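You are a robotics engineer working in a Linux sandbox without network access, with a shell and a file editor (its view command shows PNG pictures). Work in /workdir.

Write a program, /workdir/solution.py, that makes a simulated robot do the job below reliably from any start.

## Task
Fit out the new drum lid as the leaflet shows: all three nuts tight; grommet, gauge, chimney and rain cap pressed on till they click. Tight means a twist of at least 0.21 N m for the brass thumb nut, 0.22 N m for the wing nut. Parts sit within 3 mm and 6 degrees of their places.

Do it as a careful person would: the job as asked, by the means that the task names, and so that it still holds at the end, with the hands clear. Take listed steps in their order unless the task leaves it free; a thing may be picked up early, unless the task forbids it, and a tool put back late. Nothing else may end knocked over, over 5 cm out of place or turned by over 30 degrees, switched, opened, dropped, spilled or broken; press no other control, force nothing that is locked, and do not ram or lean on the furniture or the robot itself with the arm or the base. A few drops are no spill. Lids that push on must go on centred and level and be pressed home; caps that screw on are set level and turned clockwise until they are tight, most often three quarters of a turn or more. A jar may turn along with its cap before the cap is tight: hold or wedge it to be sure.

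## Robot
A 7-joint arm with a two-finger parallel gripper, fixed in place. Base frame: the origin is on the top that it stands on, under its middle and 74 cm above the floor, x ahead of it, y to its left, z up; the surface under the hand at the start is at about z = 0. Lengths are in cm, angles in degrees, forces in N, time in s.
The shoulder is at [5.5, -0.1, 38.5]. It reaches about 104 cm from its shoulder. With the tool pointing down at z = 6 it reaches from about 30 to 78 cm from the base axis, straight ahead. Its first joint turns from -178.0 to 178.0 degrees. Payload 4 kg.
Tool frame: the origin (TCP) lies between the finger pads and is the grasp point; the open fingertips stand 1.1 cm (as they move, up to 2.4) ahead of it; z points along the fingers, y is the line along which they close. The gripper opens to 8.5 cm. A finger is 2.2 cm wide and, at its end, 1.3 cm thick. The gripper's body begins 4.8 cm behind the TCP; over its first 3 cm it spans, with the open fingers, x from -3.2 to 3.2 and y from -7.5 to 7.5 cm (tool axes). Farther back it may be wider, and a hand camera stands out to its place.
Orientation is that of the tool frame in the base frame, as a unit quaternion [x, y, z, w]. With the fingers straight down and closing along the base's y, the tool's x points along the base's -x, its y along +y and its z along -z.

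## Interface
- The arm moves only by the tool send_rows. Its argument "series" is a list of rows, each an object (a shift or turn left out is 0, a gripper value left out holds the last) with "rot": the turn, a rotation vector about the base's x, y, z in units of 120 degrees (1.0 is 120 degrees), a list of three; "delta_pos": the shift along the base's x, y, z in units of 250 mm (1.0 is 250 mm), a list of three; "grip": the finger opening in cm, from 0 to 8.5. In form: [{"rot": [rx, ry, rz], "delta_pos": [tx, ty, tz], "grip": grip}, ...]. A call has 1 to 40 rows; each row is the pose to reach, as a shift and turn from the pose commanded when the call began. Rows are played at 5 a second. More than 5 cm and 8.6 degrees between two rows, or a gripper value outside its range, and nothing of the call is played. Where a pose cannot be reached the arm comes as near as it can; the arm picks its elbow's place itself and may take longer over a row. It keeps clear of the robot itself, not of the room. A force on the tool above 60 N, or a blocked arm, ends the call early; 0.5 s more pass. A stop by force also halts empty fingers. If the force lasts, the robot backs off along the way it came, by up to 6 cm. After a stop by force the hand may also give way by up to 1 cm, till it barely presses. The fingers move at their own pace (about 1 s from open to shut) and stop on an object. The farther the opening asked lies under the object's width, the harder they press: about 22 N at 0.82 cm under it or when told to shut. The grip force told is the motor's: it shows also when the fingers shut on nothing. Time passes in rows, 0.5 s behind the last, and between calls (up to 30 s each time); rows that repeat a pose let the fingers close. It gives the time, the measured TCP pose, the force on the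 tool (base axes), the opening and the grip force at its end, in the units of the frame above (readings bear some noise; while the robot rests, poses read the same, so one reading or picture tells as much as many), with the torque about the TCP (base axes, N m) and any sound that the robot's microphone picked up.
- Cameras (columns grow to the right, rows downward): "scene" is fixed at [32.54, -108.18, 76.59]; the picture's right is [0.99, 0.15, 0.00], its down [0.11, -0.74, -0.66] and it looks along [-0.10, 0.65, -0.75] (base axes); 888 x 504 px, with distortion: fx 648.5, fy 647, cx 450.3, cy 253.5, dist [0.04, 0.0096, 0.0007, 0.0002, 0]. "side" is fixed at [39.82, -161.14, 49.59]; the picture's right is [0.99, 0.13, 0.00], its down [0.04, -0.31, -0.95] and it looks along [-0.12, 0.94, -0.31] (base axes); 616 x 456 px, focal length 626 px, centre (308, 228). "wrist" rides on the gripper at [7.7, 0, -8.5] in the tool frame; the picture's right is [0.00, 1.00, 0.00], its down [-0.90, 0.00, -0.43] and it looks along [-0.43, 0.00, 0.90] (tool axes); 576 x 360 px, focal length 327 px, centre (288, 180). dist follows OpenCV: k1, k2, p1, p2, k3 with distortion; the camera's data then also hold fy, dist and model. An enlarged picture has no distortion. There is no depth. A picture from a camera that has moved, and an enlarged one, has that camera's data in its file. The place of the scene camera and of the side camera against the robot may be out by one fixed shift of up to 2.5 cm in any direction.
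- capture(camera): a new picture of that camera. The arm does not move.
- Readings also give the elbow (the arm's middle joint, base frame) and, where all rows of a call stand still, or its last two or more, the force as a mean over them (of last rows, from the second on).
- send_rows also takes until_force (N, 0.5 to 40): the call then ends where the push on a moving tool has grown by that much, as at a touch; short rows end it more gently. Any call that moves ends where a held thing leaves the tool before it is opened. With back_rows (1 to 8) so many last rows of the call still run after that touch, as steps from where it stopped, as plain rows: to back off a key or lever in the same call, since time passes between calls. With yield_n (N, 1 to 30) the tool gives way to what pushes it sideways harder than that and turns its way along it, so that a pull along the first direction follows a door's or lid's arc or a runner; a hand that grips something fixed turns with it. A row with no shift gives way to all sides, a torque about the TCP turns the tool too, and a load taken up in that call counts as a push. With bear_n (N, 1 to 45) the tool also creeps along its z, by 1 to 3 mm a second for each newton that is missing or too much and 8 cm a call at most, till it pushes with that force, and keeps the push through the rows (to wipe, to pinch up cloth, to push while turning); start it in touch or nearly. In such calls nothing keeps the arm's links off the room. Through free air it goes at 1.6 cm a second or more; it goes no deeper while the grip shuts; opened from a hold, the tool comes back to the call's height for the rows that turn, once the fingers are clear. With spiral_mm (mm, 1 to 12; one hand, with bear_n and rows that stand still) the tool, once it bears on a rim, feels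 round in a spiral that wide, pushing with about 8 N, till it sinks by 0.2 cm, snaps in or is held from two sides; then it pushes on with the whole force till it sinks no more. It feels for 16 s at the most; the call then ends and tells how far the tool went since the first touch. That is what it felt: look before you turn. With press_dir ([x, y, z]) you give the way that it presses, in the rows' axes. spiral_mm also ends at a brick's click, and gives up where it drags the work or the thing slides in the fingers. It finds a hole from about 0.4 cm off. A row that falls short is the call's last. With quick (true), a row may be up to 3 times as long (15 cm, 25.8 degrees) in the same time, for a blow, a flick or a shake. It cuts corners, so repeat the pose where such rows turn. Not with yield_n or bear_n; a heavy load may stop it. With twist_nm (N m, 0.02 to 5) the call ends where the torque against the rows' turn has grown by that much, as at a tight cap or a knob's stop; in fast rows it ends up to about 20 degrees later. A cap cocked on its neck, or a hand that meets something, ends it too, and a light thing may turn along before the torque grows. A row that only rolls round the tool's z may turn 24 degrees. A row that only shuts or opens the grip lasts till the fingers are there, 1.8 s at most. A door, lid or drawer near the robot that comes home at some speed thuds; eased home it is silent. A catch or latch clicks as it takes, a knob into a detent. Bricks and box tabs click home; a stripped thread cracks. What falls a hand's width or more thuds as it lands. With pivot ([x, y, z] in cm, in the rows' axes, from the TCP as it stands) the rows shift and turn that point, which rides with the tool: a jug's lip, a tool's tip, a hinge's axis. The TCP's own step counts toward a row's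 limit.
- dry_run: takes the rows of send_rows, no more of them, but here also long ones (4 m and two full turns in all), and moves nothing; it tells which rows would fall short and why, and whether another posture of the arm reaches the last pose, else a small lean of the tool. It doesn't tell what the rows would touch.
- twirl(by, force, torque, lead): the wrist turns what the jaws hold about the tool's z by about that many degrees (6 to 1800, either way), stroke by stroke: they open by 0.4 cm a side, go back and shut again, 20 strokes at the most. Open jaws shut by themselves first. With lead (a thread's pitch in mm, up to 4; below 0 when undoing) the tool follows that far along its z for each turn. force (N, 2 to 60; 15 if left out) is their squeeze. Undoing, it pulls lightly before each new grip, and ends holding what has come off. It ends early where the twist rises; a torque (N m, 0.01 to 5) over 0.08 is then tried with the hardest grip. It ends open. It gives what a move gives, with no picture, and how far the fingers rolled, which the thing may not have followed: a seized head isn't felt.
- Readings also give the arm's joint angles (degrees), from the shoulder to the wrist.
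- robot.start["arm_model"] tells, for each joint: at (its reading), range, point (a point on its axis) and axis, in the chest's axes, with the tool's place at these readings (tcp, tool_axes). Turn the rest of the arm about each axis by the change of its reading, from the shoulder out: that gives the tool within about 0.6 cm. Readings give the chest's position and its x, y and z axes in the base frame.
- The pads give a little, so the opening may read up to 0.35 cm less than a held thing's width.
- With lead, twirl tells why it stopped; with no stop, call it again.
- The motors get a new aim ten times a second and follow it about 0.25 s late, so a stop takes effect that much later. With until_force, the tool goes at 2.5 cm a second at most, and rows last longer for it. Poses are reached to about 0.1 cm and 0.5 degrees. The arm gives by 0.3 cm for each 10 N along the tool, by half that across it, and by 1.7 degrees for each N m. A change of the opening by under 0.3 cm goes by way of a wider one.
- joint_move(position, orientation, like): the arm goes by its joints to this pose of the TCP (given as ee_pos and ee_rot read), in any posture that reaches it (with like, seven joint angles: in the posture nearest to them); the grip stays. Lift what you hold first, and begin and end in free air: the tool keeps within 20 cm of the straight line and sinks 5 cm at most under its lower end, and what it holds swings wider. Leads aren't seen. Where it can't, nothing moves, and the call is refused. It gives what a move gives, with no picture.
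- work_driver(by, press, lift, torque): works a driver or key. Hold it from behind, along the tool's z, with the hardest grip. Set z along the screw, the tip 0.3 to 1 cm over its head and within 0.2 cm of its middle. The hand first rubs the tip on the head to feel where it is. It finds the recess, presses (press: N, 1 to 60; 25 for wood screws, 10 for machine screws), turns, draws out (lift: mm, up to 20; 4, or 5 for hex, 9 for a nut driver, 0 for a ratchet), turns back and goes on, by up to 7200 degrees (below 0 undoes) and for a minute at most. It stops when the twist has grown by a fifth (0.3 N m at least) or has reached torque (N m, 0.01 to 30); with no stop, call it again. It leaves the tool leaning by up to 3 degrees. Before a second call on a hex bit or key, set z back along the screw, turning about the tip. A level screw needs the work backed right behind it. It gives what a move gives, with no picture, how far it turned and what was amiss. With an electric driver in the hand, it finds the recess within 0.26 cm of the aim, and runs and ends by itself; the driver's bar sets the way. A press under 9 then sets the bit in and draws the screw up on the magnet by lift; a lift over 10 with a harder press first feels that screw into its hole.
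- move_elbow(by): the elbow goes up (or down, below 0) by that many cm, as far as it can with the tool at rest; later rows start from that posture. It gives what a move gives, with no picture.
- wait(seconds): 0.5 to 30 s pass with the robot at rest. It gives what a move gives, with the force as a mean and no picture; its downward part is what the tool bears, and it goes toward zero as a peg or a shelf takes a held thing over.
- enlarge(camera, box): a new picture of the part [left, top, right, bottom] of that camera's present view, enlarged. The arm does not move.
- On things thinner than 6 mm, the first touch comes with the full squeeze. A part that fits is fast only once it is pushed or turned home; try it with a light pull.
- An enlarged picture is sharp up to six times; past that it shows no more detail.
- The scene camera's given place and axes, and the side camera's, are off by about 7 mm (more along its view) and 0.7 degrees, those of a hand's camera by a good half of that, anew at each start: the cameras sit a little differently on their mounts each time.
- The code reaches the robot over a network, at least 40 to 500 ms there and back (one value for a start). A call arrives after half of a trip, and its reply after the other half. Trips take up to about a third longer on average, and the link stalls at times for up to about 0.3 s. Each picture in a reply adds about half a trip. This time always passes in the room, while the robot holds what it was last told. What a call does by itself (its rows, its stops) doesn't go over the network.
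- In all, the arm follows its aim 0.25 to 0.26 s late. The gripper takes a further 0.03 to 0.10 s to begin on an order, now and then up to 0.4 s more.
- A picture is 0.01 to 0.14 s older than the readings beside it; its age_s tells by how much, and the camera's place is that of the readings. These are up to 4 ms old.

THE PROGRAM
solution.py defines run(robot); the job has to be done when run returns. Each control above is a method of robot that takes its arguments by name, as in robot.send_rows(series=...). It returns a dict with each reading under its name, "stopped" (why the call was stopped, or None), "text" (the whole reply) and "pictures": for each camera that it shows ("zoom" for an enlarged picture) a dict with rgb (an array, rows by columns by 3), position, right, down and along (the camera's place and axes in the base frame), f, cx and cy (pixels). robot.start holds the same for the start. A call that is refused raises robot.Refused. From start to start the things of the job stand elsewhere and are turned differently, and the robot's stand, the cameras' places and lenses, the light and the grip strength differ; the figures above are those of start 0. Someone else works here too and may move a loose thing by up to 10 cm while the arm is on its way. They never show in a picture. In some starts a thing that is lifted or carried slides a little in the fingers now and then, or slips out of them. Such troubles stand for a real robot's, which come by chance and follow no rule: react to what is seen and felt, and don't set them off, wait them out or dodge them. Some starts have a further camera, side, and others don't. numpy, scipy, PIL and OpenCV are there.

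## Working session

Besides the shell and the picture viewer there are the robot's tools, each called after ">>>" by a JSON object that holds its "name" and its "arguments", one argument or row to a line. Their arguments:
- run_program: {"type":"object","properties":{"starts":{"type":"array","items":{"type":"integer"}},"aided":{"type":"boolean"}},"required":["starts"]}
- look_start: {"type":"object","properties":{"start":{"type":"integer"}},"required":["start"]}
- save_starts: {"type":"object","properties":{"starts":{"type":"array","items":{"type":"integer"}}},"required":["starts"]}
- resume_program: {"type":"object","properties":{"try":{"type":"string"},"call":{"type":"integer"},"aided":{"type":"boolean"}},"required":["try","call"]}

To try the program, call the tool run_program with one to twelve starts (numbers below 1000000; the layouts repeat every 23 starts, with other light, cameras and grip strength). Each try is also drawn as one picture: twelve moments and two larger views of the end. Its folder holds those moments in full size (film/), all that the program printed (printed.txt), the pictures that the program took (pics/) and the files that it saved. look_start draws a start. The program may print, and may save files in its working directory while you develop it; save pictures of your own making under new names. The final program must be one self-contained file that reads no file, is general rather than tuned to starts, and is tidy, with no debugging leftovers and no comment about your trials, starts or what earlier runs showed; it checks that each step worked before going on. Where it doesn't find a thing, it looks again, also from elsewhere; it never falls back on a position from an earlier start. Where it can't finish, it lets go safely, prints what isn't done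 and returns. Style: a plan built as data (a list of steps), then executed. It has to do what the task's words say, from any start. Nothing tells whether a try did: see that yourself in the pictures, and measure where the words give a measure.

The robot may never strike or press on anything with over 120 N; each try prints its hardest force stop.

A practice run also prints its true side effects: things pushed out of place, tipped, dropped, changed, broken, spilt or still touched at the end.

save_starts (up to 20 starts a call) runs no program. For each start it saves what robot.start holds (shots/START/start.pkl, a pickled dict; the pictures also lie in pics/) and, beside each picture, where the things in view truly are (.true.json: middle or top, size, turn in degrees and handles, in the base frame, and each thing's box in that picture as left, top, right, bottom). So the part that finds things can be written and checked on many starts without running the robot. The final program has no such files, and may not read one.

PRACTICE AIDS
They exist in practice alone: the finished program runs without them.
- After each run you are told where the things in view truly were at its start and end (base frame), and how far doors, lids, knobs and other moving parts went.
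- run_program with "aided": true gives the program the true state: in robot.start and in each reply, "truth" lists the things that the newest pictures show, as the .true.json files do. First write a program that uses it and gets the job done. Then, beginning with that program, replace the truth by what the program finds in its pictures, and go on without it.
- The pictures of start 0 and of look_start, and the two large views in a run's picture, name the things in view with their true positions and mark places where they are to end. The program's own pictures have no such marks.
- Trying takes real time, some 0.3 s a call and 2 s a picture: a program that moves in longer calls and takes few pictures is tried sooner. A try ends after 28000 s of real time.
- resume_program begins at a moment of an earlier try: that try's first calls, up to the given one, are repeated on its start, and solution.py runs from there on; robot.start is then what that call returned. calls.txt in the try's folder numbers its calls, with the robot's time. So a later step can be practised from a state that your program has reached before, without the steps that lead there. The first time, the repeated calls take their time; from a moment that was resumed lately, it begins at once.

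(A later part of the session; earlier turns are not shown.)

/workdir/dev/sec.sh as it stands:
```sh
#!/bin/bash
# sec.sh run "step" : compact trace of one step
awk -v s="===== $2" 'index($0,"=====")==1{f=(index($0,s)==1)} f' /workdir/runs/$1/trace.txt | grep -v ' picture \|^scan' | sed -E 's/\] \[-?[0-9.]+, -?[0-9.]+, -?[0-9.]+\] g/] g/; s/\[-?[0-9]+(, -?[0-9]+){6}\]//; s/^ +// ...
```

>>> {"name": "run_program", "arguments": {
  "starts": [69,70,71,72,74,75,76,77,78,80],
  "aided": true
}}

```text
start 69: the program ran to its end; ended at 1851 s after 738 calls; force stops 0; side effects: none; picture: runs/023_start69/film.png
truly, at the start (base frame, cm): new drum lid middle [13.8, -31.8, 5.0], turned -46.0 degrees; steel spacer middle [28.3, -53.7, 2.2], turned -45.0 degrees; steel spacer middle [31.8, -57.3, 2.2], turned -45.0 degrees; wooden handle bar middle [28.6, -63.3, 2.8], turned -45.0 degrees; damper disc middle [36.1, -49.5, 2.9], turned -45.0 degrees; copper washer middle [42.4, -55.9, 2.2], turned -45.0 degrees; brass thumb nut middle [36.4, -61.9, 1.8], turned -45.0 degrees; brass thumb nut middle [41.0, -66.5, 1.8], turned -45.0 degrees; wing nut middle [37.5, -72.1, 2.1], turned -45.0 degrees; chimney pipe middle [41.4, -42.8, 4.5], turned -45.0 degrees; red rain cap middle [47.4, -48.8, 3.0], turned -45.0 degrees; blue grommet middle [48.1, -60.8, 2.4], turned -45.0 degrees; pit gauge middle [53.7, -55.2, 4.5], turned -45.0 degrees
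truly, at the end (base frame, cm): new drum lid middle [13.9, -31.6, 5.0], turned -46.0 degrees; steel spacer middle [9.9, -27.4, 5.7], turned -55.0 degrees; steel spacer middle [18.0, -35.9, 5.7], turned -46.0 degrees; wooden handle bar middle [14.0, -31.6, 7.7], turned -47.0 degrees; damper disc middle [7.9, -37.4, 5.2], turned -46.0 degrees; copper washer middle [7.9, -37.4, 5.0], turned -43.0 degrees; brass thumb nut middle [9.9, -27.4, 9.2], turned -57.0 degrees; brass thumb nut middle [17.9, -35.8, 9.2], turned -37.0 degrees; wing nut middle [7.9, -37.4, 6.3], turned -31.0 degrees; chimney pipe middle [41.4, -42.8, 4.5], turned -45.0 degrees; red rain cap middle [47.4, -48.8, 3.0], turned -45.0 degrees; blue grommet middle [23.6, -30.7, 4.7], turned -16.0 degrees; pit gauge middle [53.7, -55.2, 4.5], turned -45.0 degrees; hardware board middle [39.2, -56.9, 2.8], turned -45.0 degrees
truly, parts that move: brown takeout box right front ear turns from 90 (shut) to 0 (open) degrees: -0 at the start, -0 to -0 on the way, -0 at the end; brown takeout box front wall turns from 90 (shut) to 0 (open) degrees: 0 at the start, 0 to 0 on the way, 0 at the end; brown takeout box right inner wall turns from 90 (shut) to 0 (open) degrees: 0 at the start, 0 to 0 on the way, 0 at the end; brown takeout box right outer wall turns from 90 (shut) to 0 (open) degrees: 0 at the start, 0 to 0 on the way, 0 at the end
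Stopped: the part was not found. Not done: grommet, gauge, chimney, rain cap.
end t 1850.9 calls 738 cpu 731

start 70: the program ran to its end; ended at 1654 s after 655 calls; force stops 0; side effects: none; picture: runs/023_start70/film.png
truly, at the start (base frame, cm): new drum lid middle [13.9, -33.3, 5.0], turned -46.0 degrees; steel spacer middle [28.3, -53.7, 2.2], turned -45.0 degrees; steel spacer middle [31.8, -57.3, 2.2], turned -45.0 degrees; wooden handle bar middle [28.6, -63.3, 2.8], turned -45.0 degrees; damper disc middle [36.1, -49.5, 2.9], turned -45.0 degrees; copper washer middle [42.4, -55.9, 2.2], turned -45.0 degrees; brass thumb nut middle [36.4, -61.9, 1.8], turned -45.0 degrees; brass thumb nut middle [41.0, -66.5, 1.8], turned -45.0 degrees; wing nut middle [37.5, -72.1, 2.1], turned -45.0 degrees; chimney pipe middle [41.4, -42.8, 4.5], turned -45.0 degrees; red rain cap middle [47.4, -48.8, 3.0], turned -45.0 degrees; blue grommet middle [48.1, -60.8, 2.4], turned -45.0 degrees; pit gauge middle [53.7, -55.2, 4.5], turned -45.0 degrees; hardware board middle [39.2, -56.9, 2.8], turned -45.0 degrees; leaflet middle [45.7, -24.7, 13.3], turned -46.0 degrees
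truly, at the end (base frame, cm): new drum lid middle [13.8, -33.2, 5.0], turned -46.0 degrees; steel spacer middle [9.8, -29.1, 5.7], turned -53.0 degrees; steel spacer middle [17.8, -37.4, 5.7], turned -46.0 degrees; wooden handle bar middle [13.9, -33.3, 7.7], turned -46.0 degrees; damper disc middle [7.8, -39.0, 5.2], turned -46.0 degrees; copper washer middle [7.8, -39.0, 5.0], turned -31.0 degrees; brass thumb nut middle [9.8, -29.0, 9.2], turned -60.0 degrees; brass thumb nut middle [17.8, -37.4, 9.2], turned -58.0 degrees; wing nut middle [7.8, -39.0, 6.3], turned -37.0 degrees; chimney pipe middle [41.4, -42.8, 4.5], turned -45.0 degrees; red rain cap middle [47.4, -48.8, 3.0], turned -45.0 degrees; blue grommet middle [23.5, -32.4, 4.7], turned -16.0 degrees; pit gauge middle [53.7, -55.2, 4.5], turned -45.0 degrees; hardware board middle [39.2, -56.9, 2.8], turned -45.0 degrees
Stopped: the part was not found. Not done: grommet, gauge, chimney, rain cap.
end t 1653.7 calls 655 cpu 728

start 71: the program ran to its end; ended at 1589 s after 703 calls; force stops 0; side effects: none; picture: runs/023_start71/film.png
truly, at the start (base frame, cm): new drum lid middle [14.6, -34.7, 5.0], turned -45.0 degrees; steel spacer middle [28.3, -53.7, 2.2], turned -45.0 degrees; steel spacer middle [31.8, -57.3, 2.2], turned -45.0 degrees; wooden handle bar middle [28.6, -63.3, 2.8], turned -45.0 degrees; damper disc middle [36.1, -49.5, 2.9], turned -45.0 degrees; copper washer middle [42.4, -55.9, 2.2], turned -45.0 degrees; brass thumb nut middle [36.4, -61.9, 1.8], turned -45.0 degrees; brass thumb nut middle [41.0, -66.5, 1.8], turned -45.0 degrees; wing nut middle [37.5, -72.1, 2.1], turned -45.0 degrees; chimney pipe middle [41.4, -42.8, 4.5], turned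 -45.0 degrees; red rain cap middle [47.4, -48.8, 3.0], turned -45.0 degrees; blue grommet middle [48.1, -60.8, 2.4], turned -45.0 degrees; pit gauge middle [53.7, -55.2, 4.5], turned -45.0 degrees; leaflet middle [37.5, -16.4, 13.3], turned -44.0 degrees; hardware board middle [39.2, -56.9, 2.8], turned -45.0 degrees
truly, at the end (base frame, cm): new drum lid middle [14.7, -34.7, 5.0], turned -45.0 degrees; steel spacer middle [10.6, -30.6, 5.7], turned -47.0 degrees; steel spacer middle [18.8, -38.9, 5.7], turned -45.0 degrees; wooden handle bar middle [14.7, -34.7, 7.7], turned -45.0 degrees; damper disc middle [8.7, -40.6, 5.2], turned -45.0 degrees; copper washer middle [8.8, -40.7, 5.0], turned -47.0 degrees; brass thumb nut middle [10.6, -30.6, 9.2], turned -65.0 degrees; brass thumb nut middle [18.8, -38.9, 9.2], turned -51.0 degrees; wing nut middle [8.8, -40.6, 6.3], turned -38.0 degrees; chimney pipe middle [41.4, -42.8, 4.5], turned -45.0 degrees; red rain cap middle [47.4, -48.8, 3.0], turned -45.0 degrees; blue grommet middle [24.3, -33.6, 4.7], turned -75.0 degrees; pit gauge middle [53.8, -55.2, 4.5], turned -45.0 degrees; hardware board middle [39.3, -56.9, 2.8], turned -45.0 degrees
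first thumb nut: the part is no longer where it was; trying again
Stopped: the part was not found. Not done: grommet, gauge, chimney, rain cap.
end t 1588.6 calls 703 cpu 767

start 72: the program ran to its end; ended at 1690 s after 670 calls; force stops 0; side effects: none; picture: runs/023_start72/film.png
truly, at the start (base frame, cm): new drum lid middle [14.3, -31.7, 5.0], turned -44.0 degrees; steel spacer middle [28.3, -53.7, 2.2], turned -45.0 degrees; steel spacer middle [31.8, -57.3, 2.2], turned -45.0 degrees; wooden handle bar middle [28.6, -63.3, 2.8], turned -45.0 degrees; damper disc middle [36.1, -49.5, 2.9], turned -45.0 degrees; copper washer middle [42.4, -55.9, 2.2], turned -45.0 degrees; brass thumb nut middle [36.4, -61.9, 1.8], turned -45.0 degrees; brass thumb nut middle [41.0, -66.5, 1.8], turned -45.0 degrees; wing nut middle [37.5, -72.1, 2.1], turned -45.0 degrees; chimney pipe middle [41.4, -42.8, 4.5], turned -45.0 degrees; red rain cap middle [47.4, -48.8, 3.0], turned -45.0 degrees; blue grommet middle [48.1, -60.8, 2.4], turned -45.0 degrees; pit gauge middle [53.7, -55.2, 4.5], turned -45.0 degrees
truly, at the end (base frame, cm): new drum lid middle [14.4, -31.5, 5.0], turned -44.0 degrees; steel spacer middle [10.3, -27.4, 5.7], turned -52.0 degrees; steel spacer middle [18.6, -35.4, 5.7], turned -44.0 degrees; wooden handle bar middle [14.5, -31.4, 7.7], turned -44.0 degrees; damper disc middle [8.7, -37.5, 5.2], turned -44.0 degrees; copper washer middle [8.7, -37.4, 5.0], turned -50.0 degrees; brass thumb nut middle [10.2, -27.4, 9.2], turned -52.0 degrees; brass thumb nut middle [18.6, -35.5, 9.2], turned -47.0 degrees; wing nut middle [8.7, -37.4, 6.3], turned -29.0 degrees; chimney pipe middle [41.4, -42.8, 4.5],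 turned -45.0 degrees; red rain cap middle [47.4, -48.8, 3.0], turned -45.0 degrees; blue grommet middle [24.0, -30.1, 4.7], turned -88.0 degrees; pit gauge middle [53.7, -55.1, 4.5], turned -45.0 degrees; hardware board middle [39.2, -56.9, 2.8], turned -45.0 degrees
truly, parts that move: brown takeout box right front ear turns from 90 (shut) to 0 (open) degrees: -0 at the start, -0 to -0 on the way, -0 at the end; brown takeout box left front ear turns from 90 (shut) to 0 (open) degrees: -0 at the start, -0 to -0 on the way, -0 at the end; brown takeout box left inner wall turns from 90 (shut) to 0 (open) degrees: 0 at the start, 0 to 0 on the way, 0 at the end; brown takeout box right wall top turns from 90 (shut) to 0 (open) degrees: 0 at the start, 0 to 0 on the way, 0 at the end; brown takeout box front wall turns from 90 (shut) to 0 (open) degrees: 0 at the start, 0 to 0 on the way, 0 at the end; brown takeout box right inner wall turns from 90 (shut) to 0 (open) degrees: 0 at the start, 0 to 0 on the way, 0 at the end; brown takeout box right outer wall turns from 90 (shut) to 0 (open) degrees: 0 at the start, 0 to 0 on the way, 0 at the end; brown takeout box left outer wall turns from 90 (shut) to 0 (open) degrees: 0 at the start, 0 to 0 on the way, 0 at the end
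Stopped: the part was not found. Not done: grommet, gauge, chimney, rain cap.
end t 1689.4 calls 670 cpu 712

start 74: the program ran to its end; ended at 1540 s after 666 calls; force stops 0; side effects: none; picture: runs/023_start74/film.png
truly, at the start (base frame, cm): new drum lid middle [14.9, -32.6, 5.0], turned -49.0 degrees; steel spacer middle [28.3, -53.7, 2.2], turned -45.0 degrees; steel spacer middle [31.8, -57.3, 2.2], turned -45.0 degrees; wooden handle bar middle [28.6, -63.3, 2.8], turned -45.0 degrees; damper disc middle [36.1, -49.5, 2.9], turned -45.0 degrees; copper washer middle [42.4, -55.9, 2.2], turned -45.0 degrees; brass thumb nut middle [36.4, -61.9, 1.8], turned -45.0 degrees; brass thumb nut middle [41.0, -66.5, 1.8], turned -45.0 degrees; wing nut middle [37.5, -72.1, 2.1], turned -45.0 degrees; chimney pipe middle [41.4, -42.8, 4.5], turned -45.0 degrees; red rain cap middle [47.4, -48.8, 3.0], turned -45.0 degrees; blue grommet middle [48.1, -60.8, 2.4], turned -45.0 degrees; pit gauge middle [53.7, -55.2, 4.5], turned -45.0 degrees
truly, at the end (base frame, cm): new drum lid middle [14.9, -32.6, 5.0], turned -49.0 degrees; steel spacer middle [11.1, -28.1, 5.7], turned -58.0 degrees; steel spacer middle [18.6, -36.9, 5.7], turned -50.0 degrees; wooden handle bar middle [14.9, -32.6, 7.7], turned -49.0 degrees; damper disc middle [8.6, -38.1, 5.2], turned -49.0 degrees; copper washer middle [8.6, -38.1, 5.0], turned -49.0 degrees; brass thumb nut middle [11.0, -28.2, 9.2], turned -75.0 degrees; brass thumb nut middle [18.7, -36.9, 9.2], turned -40.0 degrees; wing nut middle [8.6, -38.0, 6.3], turned -29.0 degrees; chimney pipe middle [41.2, -42.6, 4.5], turned -45.0 degrees; red rain cap middle [47.3, -48.6, 3.0], turned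 -45.0 degrees; blue grommet middle [24.5, -32.1, 4.7], turned -12.0 degrees; pit gauge middle [53.7, -54.9, 4.5], turned -45.0 degrees; hardware board middle [39.2, -56.7, 2.8], turned -45.0 degrees
grommet: the arm was stopped: stopped in row 4: the arm was blocked (forearm on something outside); the commanded pose is now the measured one; trying again
Stopped: the part was not found. Not done: grommet, gauge, chimney, rain cap.
end t 1539.9 calls 666 cpu 746

start 75: the program ran to its end; ended at 1627 s after 647 calls; force stops 0; side effects: none; picture: runs/023_start75/film.png
truly, at the start (base frame, cm): new drum lid middle [14.5, -33.4, 5.0], turned -46.0 degrees; steel spacer middle [28.3, -53.7, 2.2], turned -45.0 degrees; steel spacer middle [31.8, -57.3, 2.2], turned -45.0 degrees; wooden handle bar middle [28.6, -63.3, 2.8], turned -45.0 degrees; damper disc middle [36.1, -49.5, 2.9], turned -45.0 degrees; copper washer middle [42.4, -55.9, 2.2], turned -45.0 degrees; brass thumb nut middle [36.4, -61.9, 1.8], turned -45.0 degrees; brass thumb nut middle [41.0, -66.5, 1.8], turned -45.0 degrees; wing nut middle [37.5, -72.1, 2.1], turned -45.0 degrees; chimney pipe middle [41.4, -42.8, 4.5], turned -45.0 degrees; red rain cap middle [47.4, -48.8, 3.0], turned -45.0 degrees; blue grommet middle [48.1, -60.8, 2.4], turned -45.0 degrees; pit gauge middle [53.7, -55.2, 4.5], turned -45.0 degrees
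truly, at the end (base frame, cm): new drum lid middle [14.4, -33.4, 5.0], turned -47.0 degrees; steel spacer middle [10.4, -29.1, 5.7], turned -47.0 degrees; steel spacer middle [18.4, -37.6, 5.7], turned -47.0 degrees; wooden handle bar middle [14.5, -33.4, 7.7], turned -46.0 degrees; damper disc middle [8.4, -39.2, 5.2], turned -47.0 degrees; copper washer middle [8.5, -39.1, 5.0], turned -45.0 degrees; brass thumb nut middle [10.5, -29.2, 9.2], turned -78.0 degrees; brass thumb nut middle [18.4, -37.6, 9.2], turned -57.0 degrees; wing nut middle [8.4, -39.1, 6.3], turned -41.0 degrees; chimney pipe middle [41.3, -42.8, 4.5], turned -45.0 degrees; red rain cap middle [47.3, -48.8, 3.0], turned -45.0 degrees; blue grommet middle [24.1, -32.5, 4.7], turned -77.0 degrees; pit gauge middle [53.7, -55.1, 4.5], turned -45.0 degrees; hardware board middle [39.2, -56.9, 2.8], turned -45.0 degrees
truly, parts that move: brown takeout box front wall turns from 90 (shut) to 0 (open) degrees: 0 at the start, 0 to 0 on the way, 0 at the end; brown takeout box left front ear turns from 90 (shut) to 0 (open) degrees: -0 at the start, -0 to -0 on the way, -0 at the end
Stopped: the part was not found. Not done: grommet, gauge, chimney, rain cap.
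end t 1626.7 calls 647 cpu 719

start 76: the program ran to its end; ended at 1267 s after 552 calls; force stops 0; side effects: none; picture: runs/023_start76/film.png
truly, at the start (base frame, cm): new drum lid middle [15.5, -33.7, 5.0], turned -51.0 degrees; steel spacer middle [28.3, -53.7, 2.2], turned -45.0 degrees; steel spacer middle [31.8, -57.3, 2.2], turned -45.0 degrees; wooden handle bar middle [28.6, -63.3, 2.8], turned -45.0 degrees; damper disc middle [36.1, -49.5, 2.9], turned -45.0 degrees; copper washer middle [42.4, -55.9, 2.2], turned -45.0 degrees; brass thumb nut middle [36.4, -61.9, 1.8], turned -45.0 degrees; brass thumb nut middle [41.0, -66.5, 1.8], turned -45.0 degrees; wing nut middle [37.5, -72.1, 2.1], turned -45.0 degrees; chimney pipe middle [41.4, -42.8, 4.5], turned -45.0 degrees; red rain cap middle [47.4, -48.8, 3.0], turned -45.0 degrees; blue grommet middle [48.1, -60.8, 2.4], turned -45.0 degrees; pit gauge middle [53.7, -55.2, 4.5], turned -45.0 degrees; hardware board middle [39.2, -56.9, 2.8], turned -45.0 degrees; leaflet middle [44.7, -20.1, 13.3], turned -45.0 degrees
truly, at the end (base frame, cm): new drum lid middle [15.3, -33.5, 5.0], turned -50.0 degrees; steel spacer middle [11.6, -29.1, 5.7], turned -51.0 degrees; steel spacer middle [19.0, -38.1, 5.7], turned -50.0 degrees; wooden handle bar middle [15.3, -33.6, 7.7], turned -50.0 degrees; damper disc middle [36.1, -49.5, 2.9], turned -45.0 degrees; copper washer middle [42.4, -55.9, 2.2], turned -45.0 degrees; brass thumb nut middle [32.2, -59.4, 2.3], turned -65.0 degrees; brass thumb nut middle [41.0, -66.5, 1.8], turned -45.0 degrees; wing nut middle [37.5, -72.1, 2.1], turned -45.0 degrees; chimney pipe middle [41.4, -42.8, 4.5], turned -45.0 degrees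; red rain cap middle [47.4, -48.8, 3.0], turned -45.0 degrees; blue grommet middle [48.1, -60.8, 2.4], turned -45.0 degrees; pit gauge middle [53.7, -55.2, 4.5], turned -45.0 degrees; hardware board middle [39.2, -56.9, 2.8], turned -45.0 degrees; leaflet middle [44.7, -20.1, 13.3], turned -45.0 degrees; brown takeout box right front ear middle [34.8, -48.9, -29.8], turned to -0.0 degrees (shut 90.0, open 0.0)
truly, parts that move: brown takeout box right front ear turns from 90 (shut) to 0 (open) degrees: -0 at the start, -0 to -0 on the way, -0 at the end; brown takeout box front wall turns from 90 (shut) to 0 (open) degrees: 0 at the start, 0 to 0 on the way, 0 at the end; brown takeout box left front ear turns from 90 (shut) to 0 (open) degrees: -0 at the start, -0 to -0 on the way, -0 at the end
first thumb nut: the part would not go on; trying again
Stopped: too many attempts at the first thumb nut failed. Not done: first thumb nut, second thumb nut, damper disc, washer, wing nut, grommet, gauge, chimney, rain cap.
end t 1266.4 calls 552 cpu 350

start 77: the program ran to its end; ended at 1585 s after 678 calls; force stops 0; side effects: none; picture: runs/023_start77/film.png
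truly, at the start (base frame, cm): new drum lid middle [15.1, -33.2, 5.0], turned -44.0 degrees; steel spacer middle [28.3, -53.7, 2.2], turned -45.0 degrees; steel spacer middle [31.8, -57.3, 2.2], turned -45.0 degrees; wooden handle bar middle [28.6, -63.3, 2.8], turned -45.0 degrees; damper disc middle [36.1, -49.5, 2.9], turned -45.0 degrees; copper washer middle [42.4, -55.9, 2.2], turned -45.0 degrees; brass thumb nut middle [36.4, -61.9, 1.8], turned -45.0 degrees; brass thumb nut middle [41.0, -66.5, 1.8], turned -45.0 degrees; wing nut middle [37.5, -72.1, 2.1], turned -45.0 degrees; chimney pipe middle [41.4, -42.8, 4.5], turned -45.0 degrees; red rain cap middle [47.4, -48.8, 3.0], turned -45.0 degrees; blue grommet middle [48.1, -60.8, 2.4], turned -45.0 degrees; pit gauge middle [53.7, -55.2, 4.5], turned -45.0 degrees; leaflet middle [47.6, -23.0, 13.3], turned -43.0 degrees; hardware board middle [39.2, -56.9, 2.8], turned -45.0 degrees
truly, at the end (base frame, cm): new drum lid middle [15.2, -33.1, 5.0], turned -44.0 degrees; steel spacer middle [11.1, -29.0, 5.7], turned -52.0 degrees; steel spacer middle [19.3, -37.2, 5.7], turned -44.0 degrees; wooden handle bar middle [15.3, -33.1, 7.7], turned -44.0 degrees; damper disc middle [9.3, -39.0, 5.2], turned -44.0 degrees; copper washer middle [9.4, -39.0, 5.0], turned -44.0 degrees; brass thumb nut middle [11.1, -29.0, 9.2], turned -72.0 degrees; brass thumb nut middle [19.4, -37.2, 9.2], turned -40.0 degrees; wing nut middle [9.4, -39.0, 6.3], turned -38.0 degrees; chimney pipe middle [41.3, -42.8, 4.5], turned -45.0 degrees; red rain cap middle [47.3, -48.8, 3.0], turned -45.0 degrees; blue grommet middle [24.8, -31.9, 4.7], turned 20.0 degrees; pit gauge middle [53.7, -55.2, 4.5], turned -45.0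 degrees; hardware board middle [39.2, -56.9, 2.8], turned -45.0 degrees
second thumb nut: the part slipped out of the fingers; trying again
Stopped: the part was not found. Not done: grommet, gauge, chimney, rain cap.
end t 1584.8 calls 678 cpu 706

start 78: the program ran to its end; ended at 984 s after 427 calls; force stops 0; side effects: none; picture: runs/023_start78/film.png
truly, at the start (base frame, cm): new drum lid middle [13.4, -31.6, 5.0], turned -44.0 degrees; steel spacer middle [28.3, -53.7, 2.2], turned -45.0 degrees; steel spacer middle [31.8, -57.3, 2.2], turned -45.0 degrees; wooden handle bar middle [28.6, -63.3, 2.8], turned -45.0 degrees; damper disc middle [36.1, -49.5, 2.9], turned -45.0 degrees; copper washer middle [42.4, -55.9, 2.2], turned -45.0 degrees; brass thumb nut middle [36.4, -61.9, 1.8], turned -45.0 degrees; brass thumb nut middle [41.0, -66.5, 1.8], turned -45.0 degrees; wing nut middle [37.5, -72.1, 2.1], turned -45.0 degrees; chimney pipe middle [41.4, -42.8, 4.5], turned -45.0 degrees; red rain cap middle [47.4, -48.8, 3.0], turned -45.0 degrees; blue grommet middle [48.1, -60.8, 2.4], turned -45.0 degrees; pit gauge middle [53.7, -55.2, 4.5], turned -45.0 degrees; leaflet middle [43.9, -20.3, 13.3], turned -49.0 degrees; hardware board middle [39.2, -56.9, 2.8], turned -45.0 degrees
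truly, at the end (base frame, cm): new drum lid middle [13.5, -31.6, 5.0], turned -44.0 degrees; steel spacer middle [9.3, -27.6, 5.7], turned -45.0 degrees; steel spacer middle [17.6, -35.6, 5.7], turned -44.0 degrees; wooden handle bar middle [13.6, -31.6, 7.7], turned -44.0 degrees; damper disc middle [36.1, -49.5, 2.9], turned -45.0 degrees; copper washer middle [42.4, -55.9, 2.2], turned -45.0 degrees; brass thumb nut middle [31.9, -58.4, 2.3], turned -66.0 degrees; brass thumb nut middle [41.0, -66.5, 1.8], turned -45.0 degrees; wing nut middle [37.5, -72.1, 2.1], turned -45.0 degrees; chimney pipe middle [41.4, -42.8, 4.5], turned -45.0 degrees; red rain cap middle [47.4, -48.8, 3.0], turned -45.0 degrees; blue grommet middle [48.1, -60.8, 2.4], turned -45.0 degrees; pit gauge middle [53.7, -55.2, 4.5], turned -45.0 degrees; hardware board middle [39.2, -56.9, 2.8], turned -45.0 degrees; leaflet middle [43.9, -20.3, 13.3], turned -49.0 degrees
truly, parts that move: brown takeout box front wall turns from 90 (shut) to 0 (open) degrees: 0 at the start, 0 to 0 on the way, 0 at the end
first thumb nut: the arm was stopped: stopped in row 20: the arm was blocked (forearm on something outside); the commanded pose is now the measured one; trying again
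first thumb nut: the arm was stopped: stopped in row 4: the arm was blocked (forearm on something outside); the commanded pose is now the measured one; trying again
Stopped: too many attempts at the first thumb nut failed. Not done: first thumb nut, second thumb nut, damper disc, washer, wing nut, grommet, gauge, chimney, rain cap.
end t 984.4 calls 427 cpu 238

start 80: the program ran to its end; ended at 1559 s after 621 calls; force stops 0; side effects: none; picture: runs/023_start80/film.png
truly, at the start (base frame, cm): new drum lid middle [14.7, -32.4, 5.0], turned -47.0 degrees; steel spacer middle [28.3, -53.7, 2.2], turned -45.0 degrees; steel spacer middle [31.8, -57.3, 2.2], turned -45.0 degrees; wooden handle bar middle [28.6, -63.3, 2.8], turned -45.0 degrees; damper disc middle [36.1, -49.5, 2.9], turned -45.0 degrees; copper washer middle [42.4, -55.9, 2.2], turned -45.0 degrees; brass thumb nut middle [36.4, -61.9, 1.8], turned -45.0 degrees; brass thumb nut middle [41.0, -66.5, 1.8], turned -45.0 degrees; wing nut middle [37.5, -72.1, 2.1], turned -45.0 degrees; chimney pipe middle [41.4, -42.8, 4.5], turned -45.0 degrees; red rain cap middle [47.4, -48.8, 3.0], turned -45.0 degrees; blue grommet middle [48.1, -60.8, 2.4], turned -45.0 degrees; pit gauge middle [53.7, -55.2, 4.5], turned -45.0 degrees
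truly, at the end (base frame, cm): new drum lid middle [14.6, -32.4, 5.0], turned -47.0 degrees; steel spacer middle [10.7, -28.0, 5.7], turned -55.0 degrees; steel spacer middle [18.6, -36.6, 5.7], turned -47.0 degrees; wooden handle bar middle [14.7, -32.4, 7.7], turned -47.0 degrees; damper disc middle [8.5, -38.0, 5.2], turned -47.0 degrees; copper washer middle [8.5, -38.0, 5.0], turned -47.0 degrees; brass thumb nut middle [10.7, -28.1, 9.2], turned -67.0 degrees; brass thumb nut middle [18.6, -36.6, 9.2], turned -59.0 degrees; wing nut middle [8.6, -38.0, 6.3], turned -47.0 degrees; chimney pipe middle [41.3, -42.7, 4.5], turned -45.0 degrees; red rain cap middle [47.3, -48.7, 3.0], turned -45.0 degrees; blue grommet middle [24.3, -31.5, 4.7], turned -16.0 degrees; pit gauge middle [53.7, -55.1, 4.5], turned -45.0 degrees; hardware board middle [39.2, -56.9, 2.8], turned -45.0 degrees
Stopped: the part was not found. Not done: grommet, gauge, chimney, rain cap.
end t 1558.6 calls 621 cpu 778
```

```bash
cd /workdir/dev; ./sec.sh 023_start70 "grommet" 190 | grep -v "^[0-9]* send" | head -14; echo; ./sec.sh 023_start76 "first thumb" 200 | grep -v "^[0-9]* send" | head -70
```

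```text
===== grommet call 556
recognise grommet q 0.87 [ 48.   -60.75   1.34] tilt 0.0 yaw 0.0 | true-est [ 0.1  -0.05  0.06] tilt 0 yaw -45.0 [0.4s]
best square lean 12 slants 12/12 w 2.60 hand [-0.41  0.    3.31] cost 1.86 pick [  70.4    11.71   61.98 -115.47] place [ 37.35  38.11  19.35 -42.95] target [ 23.33 -32.26   3.69] tilt 0 yaw
refine grommet [0.1, 0.1, 0.1] q 0.81 moved [ 0.08 -0.02 -0.08] [0. 0. 0.] [ 48.07 -60.77   1.27] tilt 0.0 yaw 0.0 | true-est [ 0.03 -0.03  0.13] tilt 0 yaw -45.0
refine grommet [0.2, 0.2, 0.2] q 0.77 moved [ 0.   -0.01  0.01] [0. 0. 0.] [ 48.   -60.76   1.35] tilt 0.0 yaw 0.0 | true-est [ 0.1  -0.04  0.05] tilt 0 yaw -45.0
refine grommet [0.05, 0.03, 0.05] q 0.57 moved [-0.04  0.04 -0.05] [-0.27  0.21  0.  ] [ 23.34 -32.18   6.98] tilt 0.6 yaw 28.8 | true-est [ 0.15 -0.03 -0.08] tilt 0 yaw -16.0
check_hold held [0.1  0.09 3.58] [ 23.56 -32.01   6.77] tilt 0.3 yaw 28.7 | true-est [-0.05 -0.19  0.13] tilt 0 yaw -16.0 [1.4s]
refine new drum lid [0.4, 0.4, 0] q 0.60 moved [ 0.06 -0.02 -0.  ] [ 0.    0.   -0.15] [ 13.76 -33.21  -0.01] tilt 0.0 yaw -46.3 | true-est [0.04 0.01 0.06] tilt 0 yaw -46.0
sink left 0.64 of 0.80 [0.0s]
refine grommet [0.05, 0.03, 0.05] q 0.85 moved [ 0.03 -0.04 -0.01] [-0.12  0.22 -0.  ] [ 23.39 -32.38   7.  ] tilt 0.3 yaw 28.3 | true-est [-0.09 -0.13  0.2 ] tilt 1 yaw -16.0
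check_hold held [0.09 0.04 3.59] [ 23.39 -32.38   7.  ] tilt 0.3 yaw 28.3 | true-est [-0.09 -0.13  0.2 ] tilt 1 yaw -16.0 [1.3s]
refine new drum lid [0.4, 0.4, 0] q 0.60 moved [ 0.02 -0.02  0.  ] [ 0.  0. -0.] [ 13.78 -33.23  -0.01] tilt 0.0 yaw -46.4 | true-est [0.02 0.03 0.06] tilt 0 yaw -46.0
sink left 0.62 of 0.80 [0.0s]
refine grommet [0.05, 0.03, 0.05] q 0.82 moved [-0.01  0.02 -0.01] [-0.03 -0.06 -0.  ] [ 23.42 -32.3    6.94] tilt 0.1 yaw 28.8 | true-est [-0.12 -0.1   0.16] tilt 0 yaw -16.0

===== first thumb nut call 119
recognise thumb q 0.55 [ 36.38 -61.91   1.04] tilt 0.0 yaw -0.0 | true-est [0.02 0.01 0.01] tilt 0 yaw -45.0 [0.6s]
pin_down thumb 0.55 [ 36.4 -61.9   1.8] t0; 0.54 [ 36.4 -61.9   1.8] t0; 0.54 [ 36.4 -61.9   1.8] t0; | true-est [0.01 0.01 0.01] tilt 0 yaw -45.0 [4.7s]
recognise thumb q 0.55 [ 36.38 -61.91   1.04] tilt 0.0 yaw 0.0 | true-est [0.02 0.01 0.01] tilt 0 yaw -45.0 [0.6s]
best square lean 0 slants 0/0 w 2.85 hand [0.   0.   2.69] cost 0.00 pick [ 69.19   0.    63.86 -26.57] place [ 30.02   0.    10.65 -18.14] target [ 11.84 -29.22   8.5 ] tilt 0 yaw -6 [0.2s]
refine thumb [0.1, 0.1, 0.1] q 0.60 moved [ 0.02 -0.15  0.18] [0. 0. 0.] [ 36.41 -62.06   1.22] tilt 0.0 yaw -0.0 | true-est [-0.01  0.16 -0.17] tilt 0 yaw -45.0
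refine thumb [0.2, 0.2, 0.2] q 0.47 moved [-0.   -0.01 -0.01] [0. 0. 0.] [ 36.38 -61.92   1.03] tilt 0.0 yaw -0.0 | true-est [0.02 0.02 0.02] tilt 0 yaw -45.0
refine thumb [0.05, 0.03, 0.05] q 0.65 moved [-0.01 -0.05  0.01] [ 0.79 -0.1   0.  ] [ 11.8  -29.12  12.45] tilt 1.0 yaw -5.7 | true-est [ 0.    0.03 -0.  ] tilt 1 yaw -51.0
check_hold held [0.04 0.01 2.73] [ 11.8  -29.12  12.45] tilt 1.0 yaw -5.7 | true-est [ 0.    0.03 -0.  ] tilt 1 yaw -51.0 [1.0s]
refine new drum lid [0.4, 0.4, 0] q 0.55 moved [-0.12 -0.03  0.  ] [0.   0.   0.04] [ 15.39 -33.75   0.  ] tilt 0.0 yaw -50.8 | true-est [0.11 0.05 0.05] tilt 0 yaw -51.0
sink left 0.78 of 1.40 [0.0s]
recognise thumb q 0.58 [ 11.69 -29.29  11.31] tilt 180.0 yaw -5.8 | true-est [ 0.01  0.09 -0.56] tilt 0 yaw -51.0 [0.5s]
best none [0.0s]
best square lean 132 slants 48/42 w 2.85 hand [ 1.12 -0.65 -0.21] cost 3.20 pick [34.83 57.5  48.56  1.19] place [ 69.52  40.51  77.76 124.43] target [ 32.19 -59.38   2.42] tilt 90 yaw -125 [0.5s]
refine thumb [0.1, 0.1, 0.1] q 0.43 moved [ 0.19  0.11 -0.1 ] [0. 0. 0.] [ 11.88 -29.19  11.21] tilt 180.0 yaw -5.8 | true-est [-0.18 -0.01 -0.46] tilt 0 yaw -51.0
refine thumb [0.2, 0.2, 0.2] q 0.33 moved [ 0.    0.03 -0.1 ] [0. 0. 0.] [ 11.69 -29.26  11.21] tilt 180.0 yaw -5.8 | true-est [ 0.01  0.06 -0.46] tilt 0 yaw -51.0
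recognise thumb q 0.53 [ 33.91 -58.67   2.34] tilt 90.2 yaw -124.7 | true-est [-0.03  0.09 -0.04] tilt 90 yaw -65.0 [0.3s]
pin_down thumb 0.53 [ 33.2 -59.    2.3] t90; 0.27 [ 33.1 -59.1   2.7] t166; 0.27 [ 33.5 -58.9   2.1] t43; | true-est [-0.03  0.08 -0.04] tilt 90 yaw -65.0 [3.4s]
recognise thumb q 0.53 [ 33.91 -58.66   2.34] tilt 90.2 yaw 25.3 | true-est [-0.03  0.08 -0.04] tilt 90 yaw -65.0 [0.2s]
best square lean 48 slants 42/48 w 2.85 hand [-1.29 -0.    2.11] cost 3.84 pick [ 69.78  40.39  78.67 124.27] place [34.99 58.39 47.91 -0.2 ] target [ 11.72 -29.26   8.5 ] tilt 0 yaw -156 [0.4s]
refine thumb [0.1, 0.1, 0.1] q 0.63 moved [ 0.04 -0.05 -0.05] [0. 0. 0.] [ 33.95 -58.72   2.37] tilt 90.2 yaw 25.3 | true-est [-0.07  0.14 -0.07] tilt 90 yaw -65.0
refine thumb [0.2, 0.2, 0.2] q 0.56 moved [ 0.    0.01 -0.08] [0. 0. 0.] [ 33.91 -58.65   2.34] tilt 90.2 yaw 25.3 | true-est [-0.03  0.07 -0.04] tilt 90 yaw -65.0
refine thumb [0.05, 0.03, 0.05] q 0.67 moved [-0.02  0.01 -0.04] [ 0.04  0.1  -0.  ] [ 11.74 -29.29  12.26] tilt 0.1 yaw -155.9 | true-est [ 0.06 -0.01  0.09] tilt 0 yaw -44.0
check_hold held [ 0.68 -0.01  2.42] [ 11.74 -29.29  12.26] tilt 0.1 yaw -155.9 | true-est [ 0.06 -0.01  0.09] tilt 0 yaw -44.0 [0.9s]
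refine new drum lid [0.4, 0.4, 0] q 0.56 moved [0.17 0.03 0.  ] [ 0.    0.   -0.04] [ 15.56 -33.72   0.  ] tilt 0.0 yaw -50.8 | true-est [-0.16  0.02  0.05] tilt 0 yaw -50.0
sink left 1.30 of 1.40 [0.0s]
refine thumb [0.05, 0.03, 0.05] q 0.69 moved [ 0.    0.01 -0.01] [ 0.01 -0.09  0.  ] [ 11.96 -29.24  12.49] tilt 0.1 yaw -155.9 | true-est [0.04 0.04 0.06] tilt 0 yaw -44.0
check_hold held [ 0.69 -0.02  2.42] [ 11.96 -29.24  12.49] tilt 0.1 yaw -155.9 | true-est [0.04 0.04 0.06] tilt 0 yaw -44.0 [0.9s]
refine new drum lid [0.4, 0.4, 0] q 0.56 moved [0.03 0.01 0.  ] [0.   0.   0.06] [ 15.59 -33.71   0.  ] tilt 0.0 yaw -50.8 | true-est [-0.19  0.01  0.05] tilt 0 yaw -50.0
sink left 1.27 of 1.40 [0.0s]
refine thumb [0.05, 0.03, 0.05] q 0.67 moved [-0.    0.03  0.02] [ 0.22 -0.32  0.  ] [ 11.98 -29.22  12.35] tilt 0.3 yaw -155.9 | true-est [ 0.03  0.02 -0.  ] tilt 0 yaw -44.0
check_hold held [ 0.68 -0.05  2.41] [ 11.98 -29.22  12.35] tilt 0.3 yaw -155.9 | true-est [ 0.03  0.02 -0.  ] tilt 0 yaw -44.0 [0.9s]
refine new drum lid [0.4, 0.4, 0] q 0.56 moved [-0.04 -0.    0.  ] [0.   0.   0.08] [ 15.56 -33.72   0.  ] tilt 0.0 yaw -50.7 | true-est [-0.16  0.02  0.05] tilt 0 yaw -50.0
sink left 1.41 of 1.40 [0.0s]
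refine thumb [0.05, 0.03, 0.05] q 0.65 moved [ 0.   -0.03 -0.05] [-0.16  0.15 -0.  ] [ 11.84 -29.23  12.36] tilt 0.1 yaw -155.4 | true-est [0.06 0.02 0.09] tilt 0 yaw -43.0
check_hold held [ 0.72 -0.02  2.45] [ 11.84 -29.23  12.36] tilt 0.1 yaw -155.4 | true-est [0.06 0.02 0.09] tilt 0 yaw -43.0 [0.9s]
refine new drum lid [0.4, 0.4, 0] q 0.53 moved [0.06 0.02 0.  ] [ 0.    0.   -0.19] [ 15.61 -33.69   0.  ] tilt 0.0 yaw -50.9 | true-est [-0.21 -0.01  0.05] tilt 0 yaw -50.0
sink left 0.70 of 1.40 [0.0s]
recognise thumb q 0.57 [ 11.8  -29.23  11.22] tilt 180.0 yaw -155.9 | true-est [-0.    0.13 -0.47] tilt 0 yaw -44.0 [0.6s]
best none [0.0s]
best square lean 132 slants 48/42 w 2.85 hand [ 1.29 -0.   -0.21] cost 3.20 pick [ 42.59  36.96  58.81 -11.39] place [  69.52   40.51   77.76 -124.43] target [ 33.55 -58.75   2.42] tilt 90 yaw 25 [0.5
refine thumb [0.1, 0.1, 0.1] q 0.40 moved [-0.17  0.03 -0.08] [0. 0. 0.] [ 11.63 -29.2   11.14] tilt 180.0 yaw -155.9 | true-est [ 0.17  0.1  -0.39] tilt 0 yaw -44.0
refine thumb [0.2, 0.2, 0.2] q 0.34 moved [-0.03  0.03 -0.1 ] [0. 0. 0.] [ 11.77 -29.2   11.12] tilt 180.0 yaw -155.9 | true-est [ 0.03  0.1  -0.37] tilt 0 yaw -44.0
recognise thumb q 0.46 [ 31.83 -59.59   2.25] tilt 90.1 yaw 24.2 | true-est [-0.01 -0.02  0.05] tilt 90 yaw -65.0 [0.3s]
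pin_down thumb 0.40 [ 33.  -59.1   2.4] t91; 0.29 [ 33.1 -59.2   2.7] t44; 0.27 [ 32.3 -59.2   1.5] t41; | true-est [-0.46 -0.18 -0.05] tilt 90 yaw -65.0 [3.3s]
recognise thumb q 0.47 [ 31.83 -59.59   2.25] tilt 90.0 yaw -155.6 | true-est [-0.01 -0.02  0.05] tilt 90 yaw -65.0 [0.2s]
best square lean 42 slants 48/42 w 2.85 hand [-1.16  0.    2.24] cost 4.86 pick [  71.     44.27   84.65 -124.78] place [ 40.61  38.    51.82 -12.11] target [ 11.95 -29.19   8.5 ] tilt 0 yaw 24 [0.0s]
refine thumb [0.1, 0.1, 0.1] q 0.55 moved [ 0.07  0.03 -0.11] [0. 0. 0.] [ 31.9  -59.56   2.31] tilt 90.0 yaw -155.6 | true-est [-0.08 -0.05 -0.01] tilt 90 yaw -65.0
refine thumb [0.2, 0.2, 0.2] q 0.41 moved [ 0.01  0.   -0.16] [0. 0. 0.] [ 31.84 -59.59   2.26] tilt 90.0 yaw -155.6 | true-est [-0.02 -0.02  0.04] tilt 90 yaw -65.0
refine thumb [0.05, 0.03, 0.05] q 0.24 moved [-0.   -0.02 -0.01] [-0.34  0.67 -0.  ] [ 11.97 -29.33  12.41] tilt 0.9 yaw 23.9 | true-est [ 0.02  0.02 -0.06] tilt 3 yaw -44.0
check_hold held [ 0.32 -0.    3.3 ] [ 12.65 -29.02  11.98] tilt 3.1 yaw 23.9 | true-est [-0.68 -0.31  0.37] tilt 3 yaw -44.0 [0.9s]
refine new drum lid [0.4, 0.4, 0] q 0.42 moved [-0.37 -0.02  0.  ] [ 0.   0.  -0.2] [ 15.24 -33.71   0.  ] tilt 0.0 yaw -51.1 | true-est [0.16 0.11 0.05] tilt 0 yaw -51.0
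sink left 1.06 of 1.40 [0.0s]
refine thumb [0.05, 0.03, 0.05] q 0.48 moved [ 0.01  0.02 -0.03] [ 0.25 -0.95 -0.01] [ 11.53 -29.18  12.33] tilt 1.2 yaw 23.9 | true-est [-0.71 -0.31  0.32] tilt 6 yaw -44.0
check_hold held [0.34 0.01 3.34] [ 11.53 -29.18  12.33] tilt 1.2 yaw 23.9 | true-est [-0.71 -0.31  0.32] tilt 6 yaw -44.0 [1.1s]
refine new drum lid [0.4, 0.4, 0] q 0.37 moved [-0.12 -0.05  0.  ] [ 0.    0.   -0.05] [ 15.12 -33.76   0.  ] tilt 0.0 yaw -51.1 | true-est [0.28 0.16 0.05] tilt 0 yaw -51.0
sink left 0.95 of 1.40 [0.0s]
recognise thumb q 0.09 [ 11.34 -29.13   9.22] tilt 0.0 yaw 23.9 | true-est [-2.54 -0.77 -4.67] tilt 180 yaw -90.0 [0.2s]
pin_down thumb 0.44 [  8.9 -30.    5. ] t0; 0.44 [  9.  -30.1   5.7] t180; 0.40 [  9.  -30.1   5.4] t0; | true-est [-0.06  0.09  0.3 ] tilt 180 yaw -90.0 [5.2s]
recognise thumb q 0.54 [  8.79 -29.98   5.98] tilt 180.0 yaw -154.2 | true-est [0.01 0.08 0.07] tilt 180 yaw -90.0 [0.7s]
best none [0.0s]
best square lean 156 slants 24/24 w 2.85 hand [ 0.92 -0.   -1.11] cost 4.15 pick [ 36.94  37.33  31.08 -14.6 ] place [ 66.71  26.51  63.14 -64.48] target [ 32.87 -59.07   2.5 ] tilt 180 yaw -155 [1.3s
refine thumb [0.1, 0.1, 0.1] q 0.53 moved [-0.15 -0.01  0.06] [0. 0. 0.] [  8.64 -29.99   6.06] tilt 180.0 yaw -154.2 | true-est [ 0.16  0.09 -0.01] tilt 180 yaw -90.0
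refine thumb [0.2, 0.2, 0.2] q 0.47 moved [-0.01  0.03 -0.06] [0. 0. 0.] [  8.78 -29.95   5.94] tilt 180.0 yaw -154.2 | true-est [0.02 0.05 0.11] tilt 180 yaw -90.0
recognise thumb q 0.56 [ 32.81 -59.15   2.41] tilt 180.0 yaw -155.1 | true-est [-0.01  0.05  0.14] tilt 180 yaw -88.0 [0.5s]
best none [0.0s]
best square lean 132 slants 48/42 w 2.85 hand [ 1.01  0.59 -1.11] cost 8.00 pick [ 58.69  70.19  51.39 -42.45] place [  64.3    41.89   69.39 -134.75] target [ 30.04 -53.8    2.42] tilt 90 yaw -6 [0.7
refine thumb [0.1, 0.1, 0.1] q 0.43 moved [ 0.06  0.   -0.09] [0. 0. 0.] [ 32.87 -59.15   2.41] tilt 180.0 yaw -155.1 | true-est [-0.07  0.05  0.14] tilt 180 yaw -88.0
refine thumb [0.2, 0.2, 0.2] q 0.48 moved [ 0.01 -0.   -0.06] [0. 0. 0.] [ 32.81 -59.15   2.44] tilt 180.0 yaw -155.1 | true-est [-0.01  0.05  0.11] tilt 180 yaw -88.0
recognise thumb q 0.36 [ 30.27 -53.86   2.41] tilt 90.4 yaw -127.5 | true-est [ 0.12 -0.15 -0.1 ] tilt 90 yaw -66.0 [0.4s]
```

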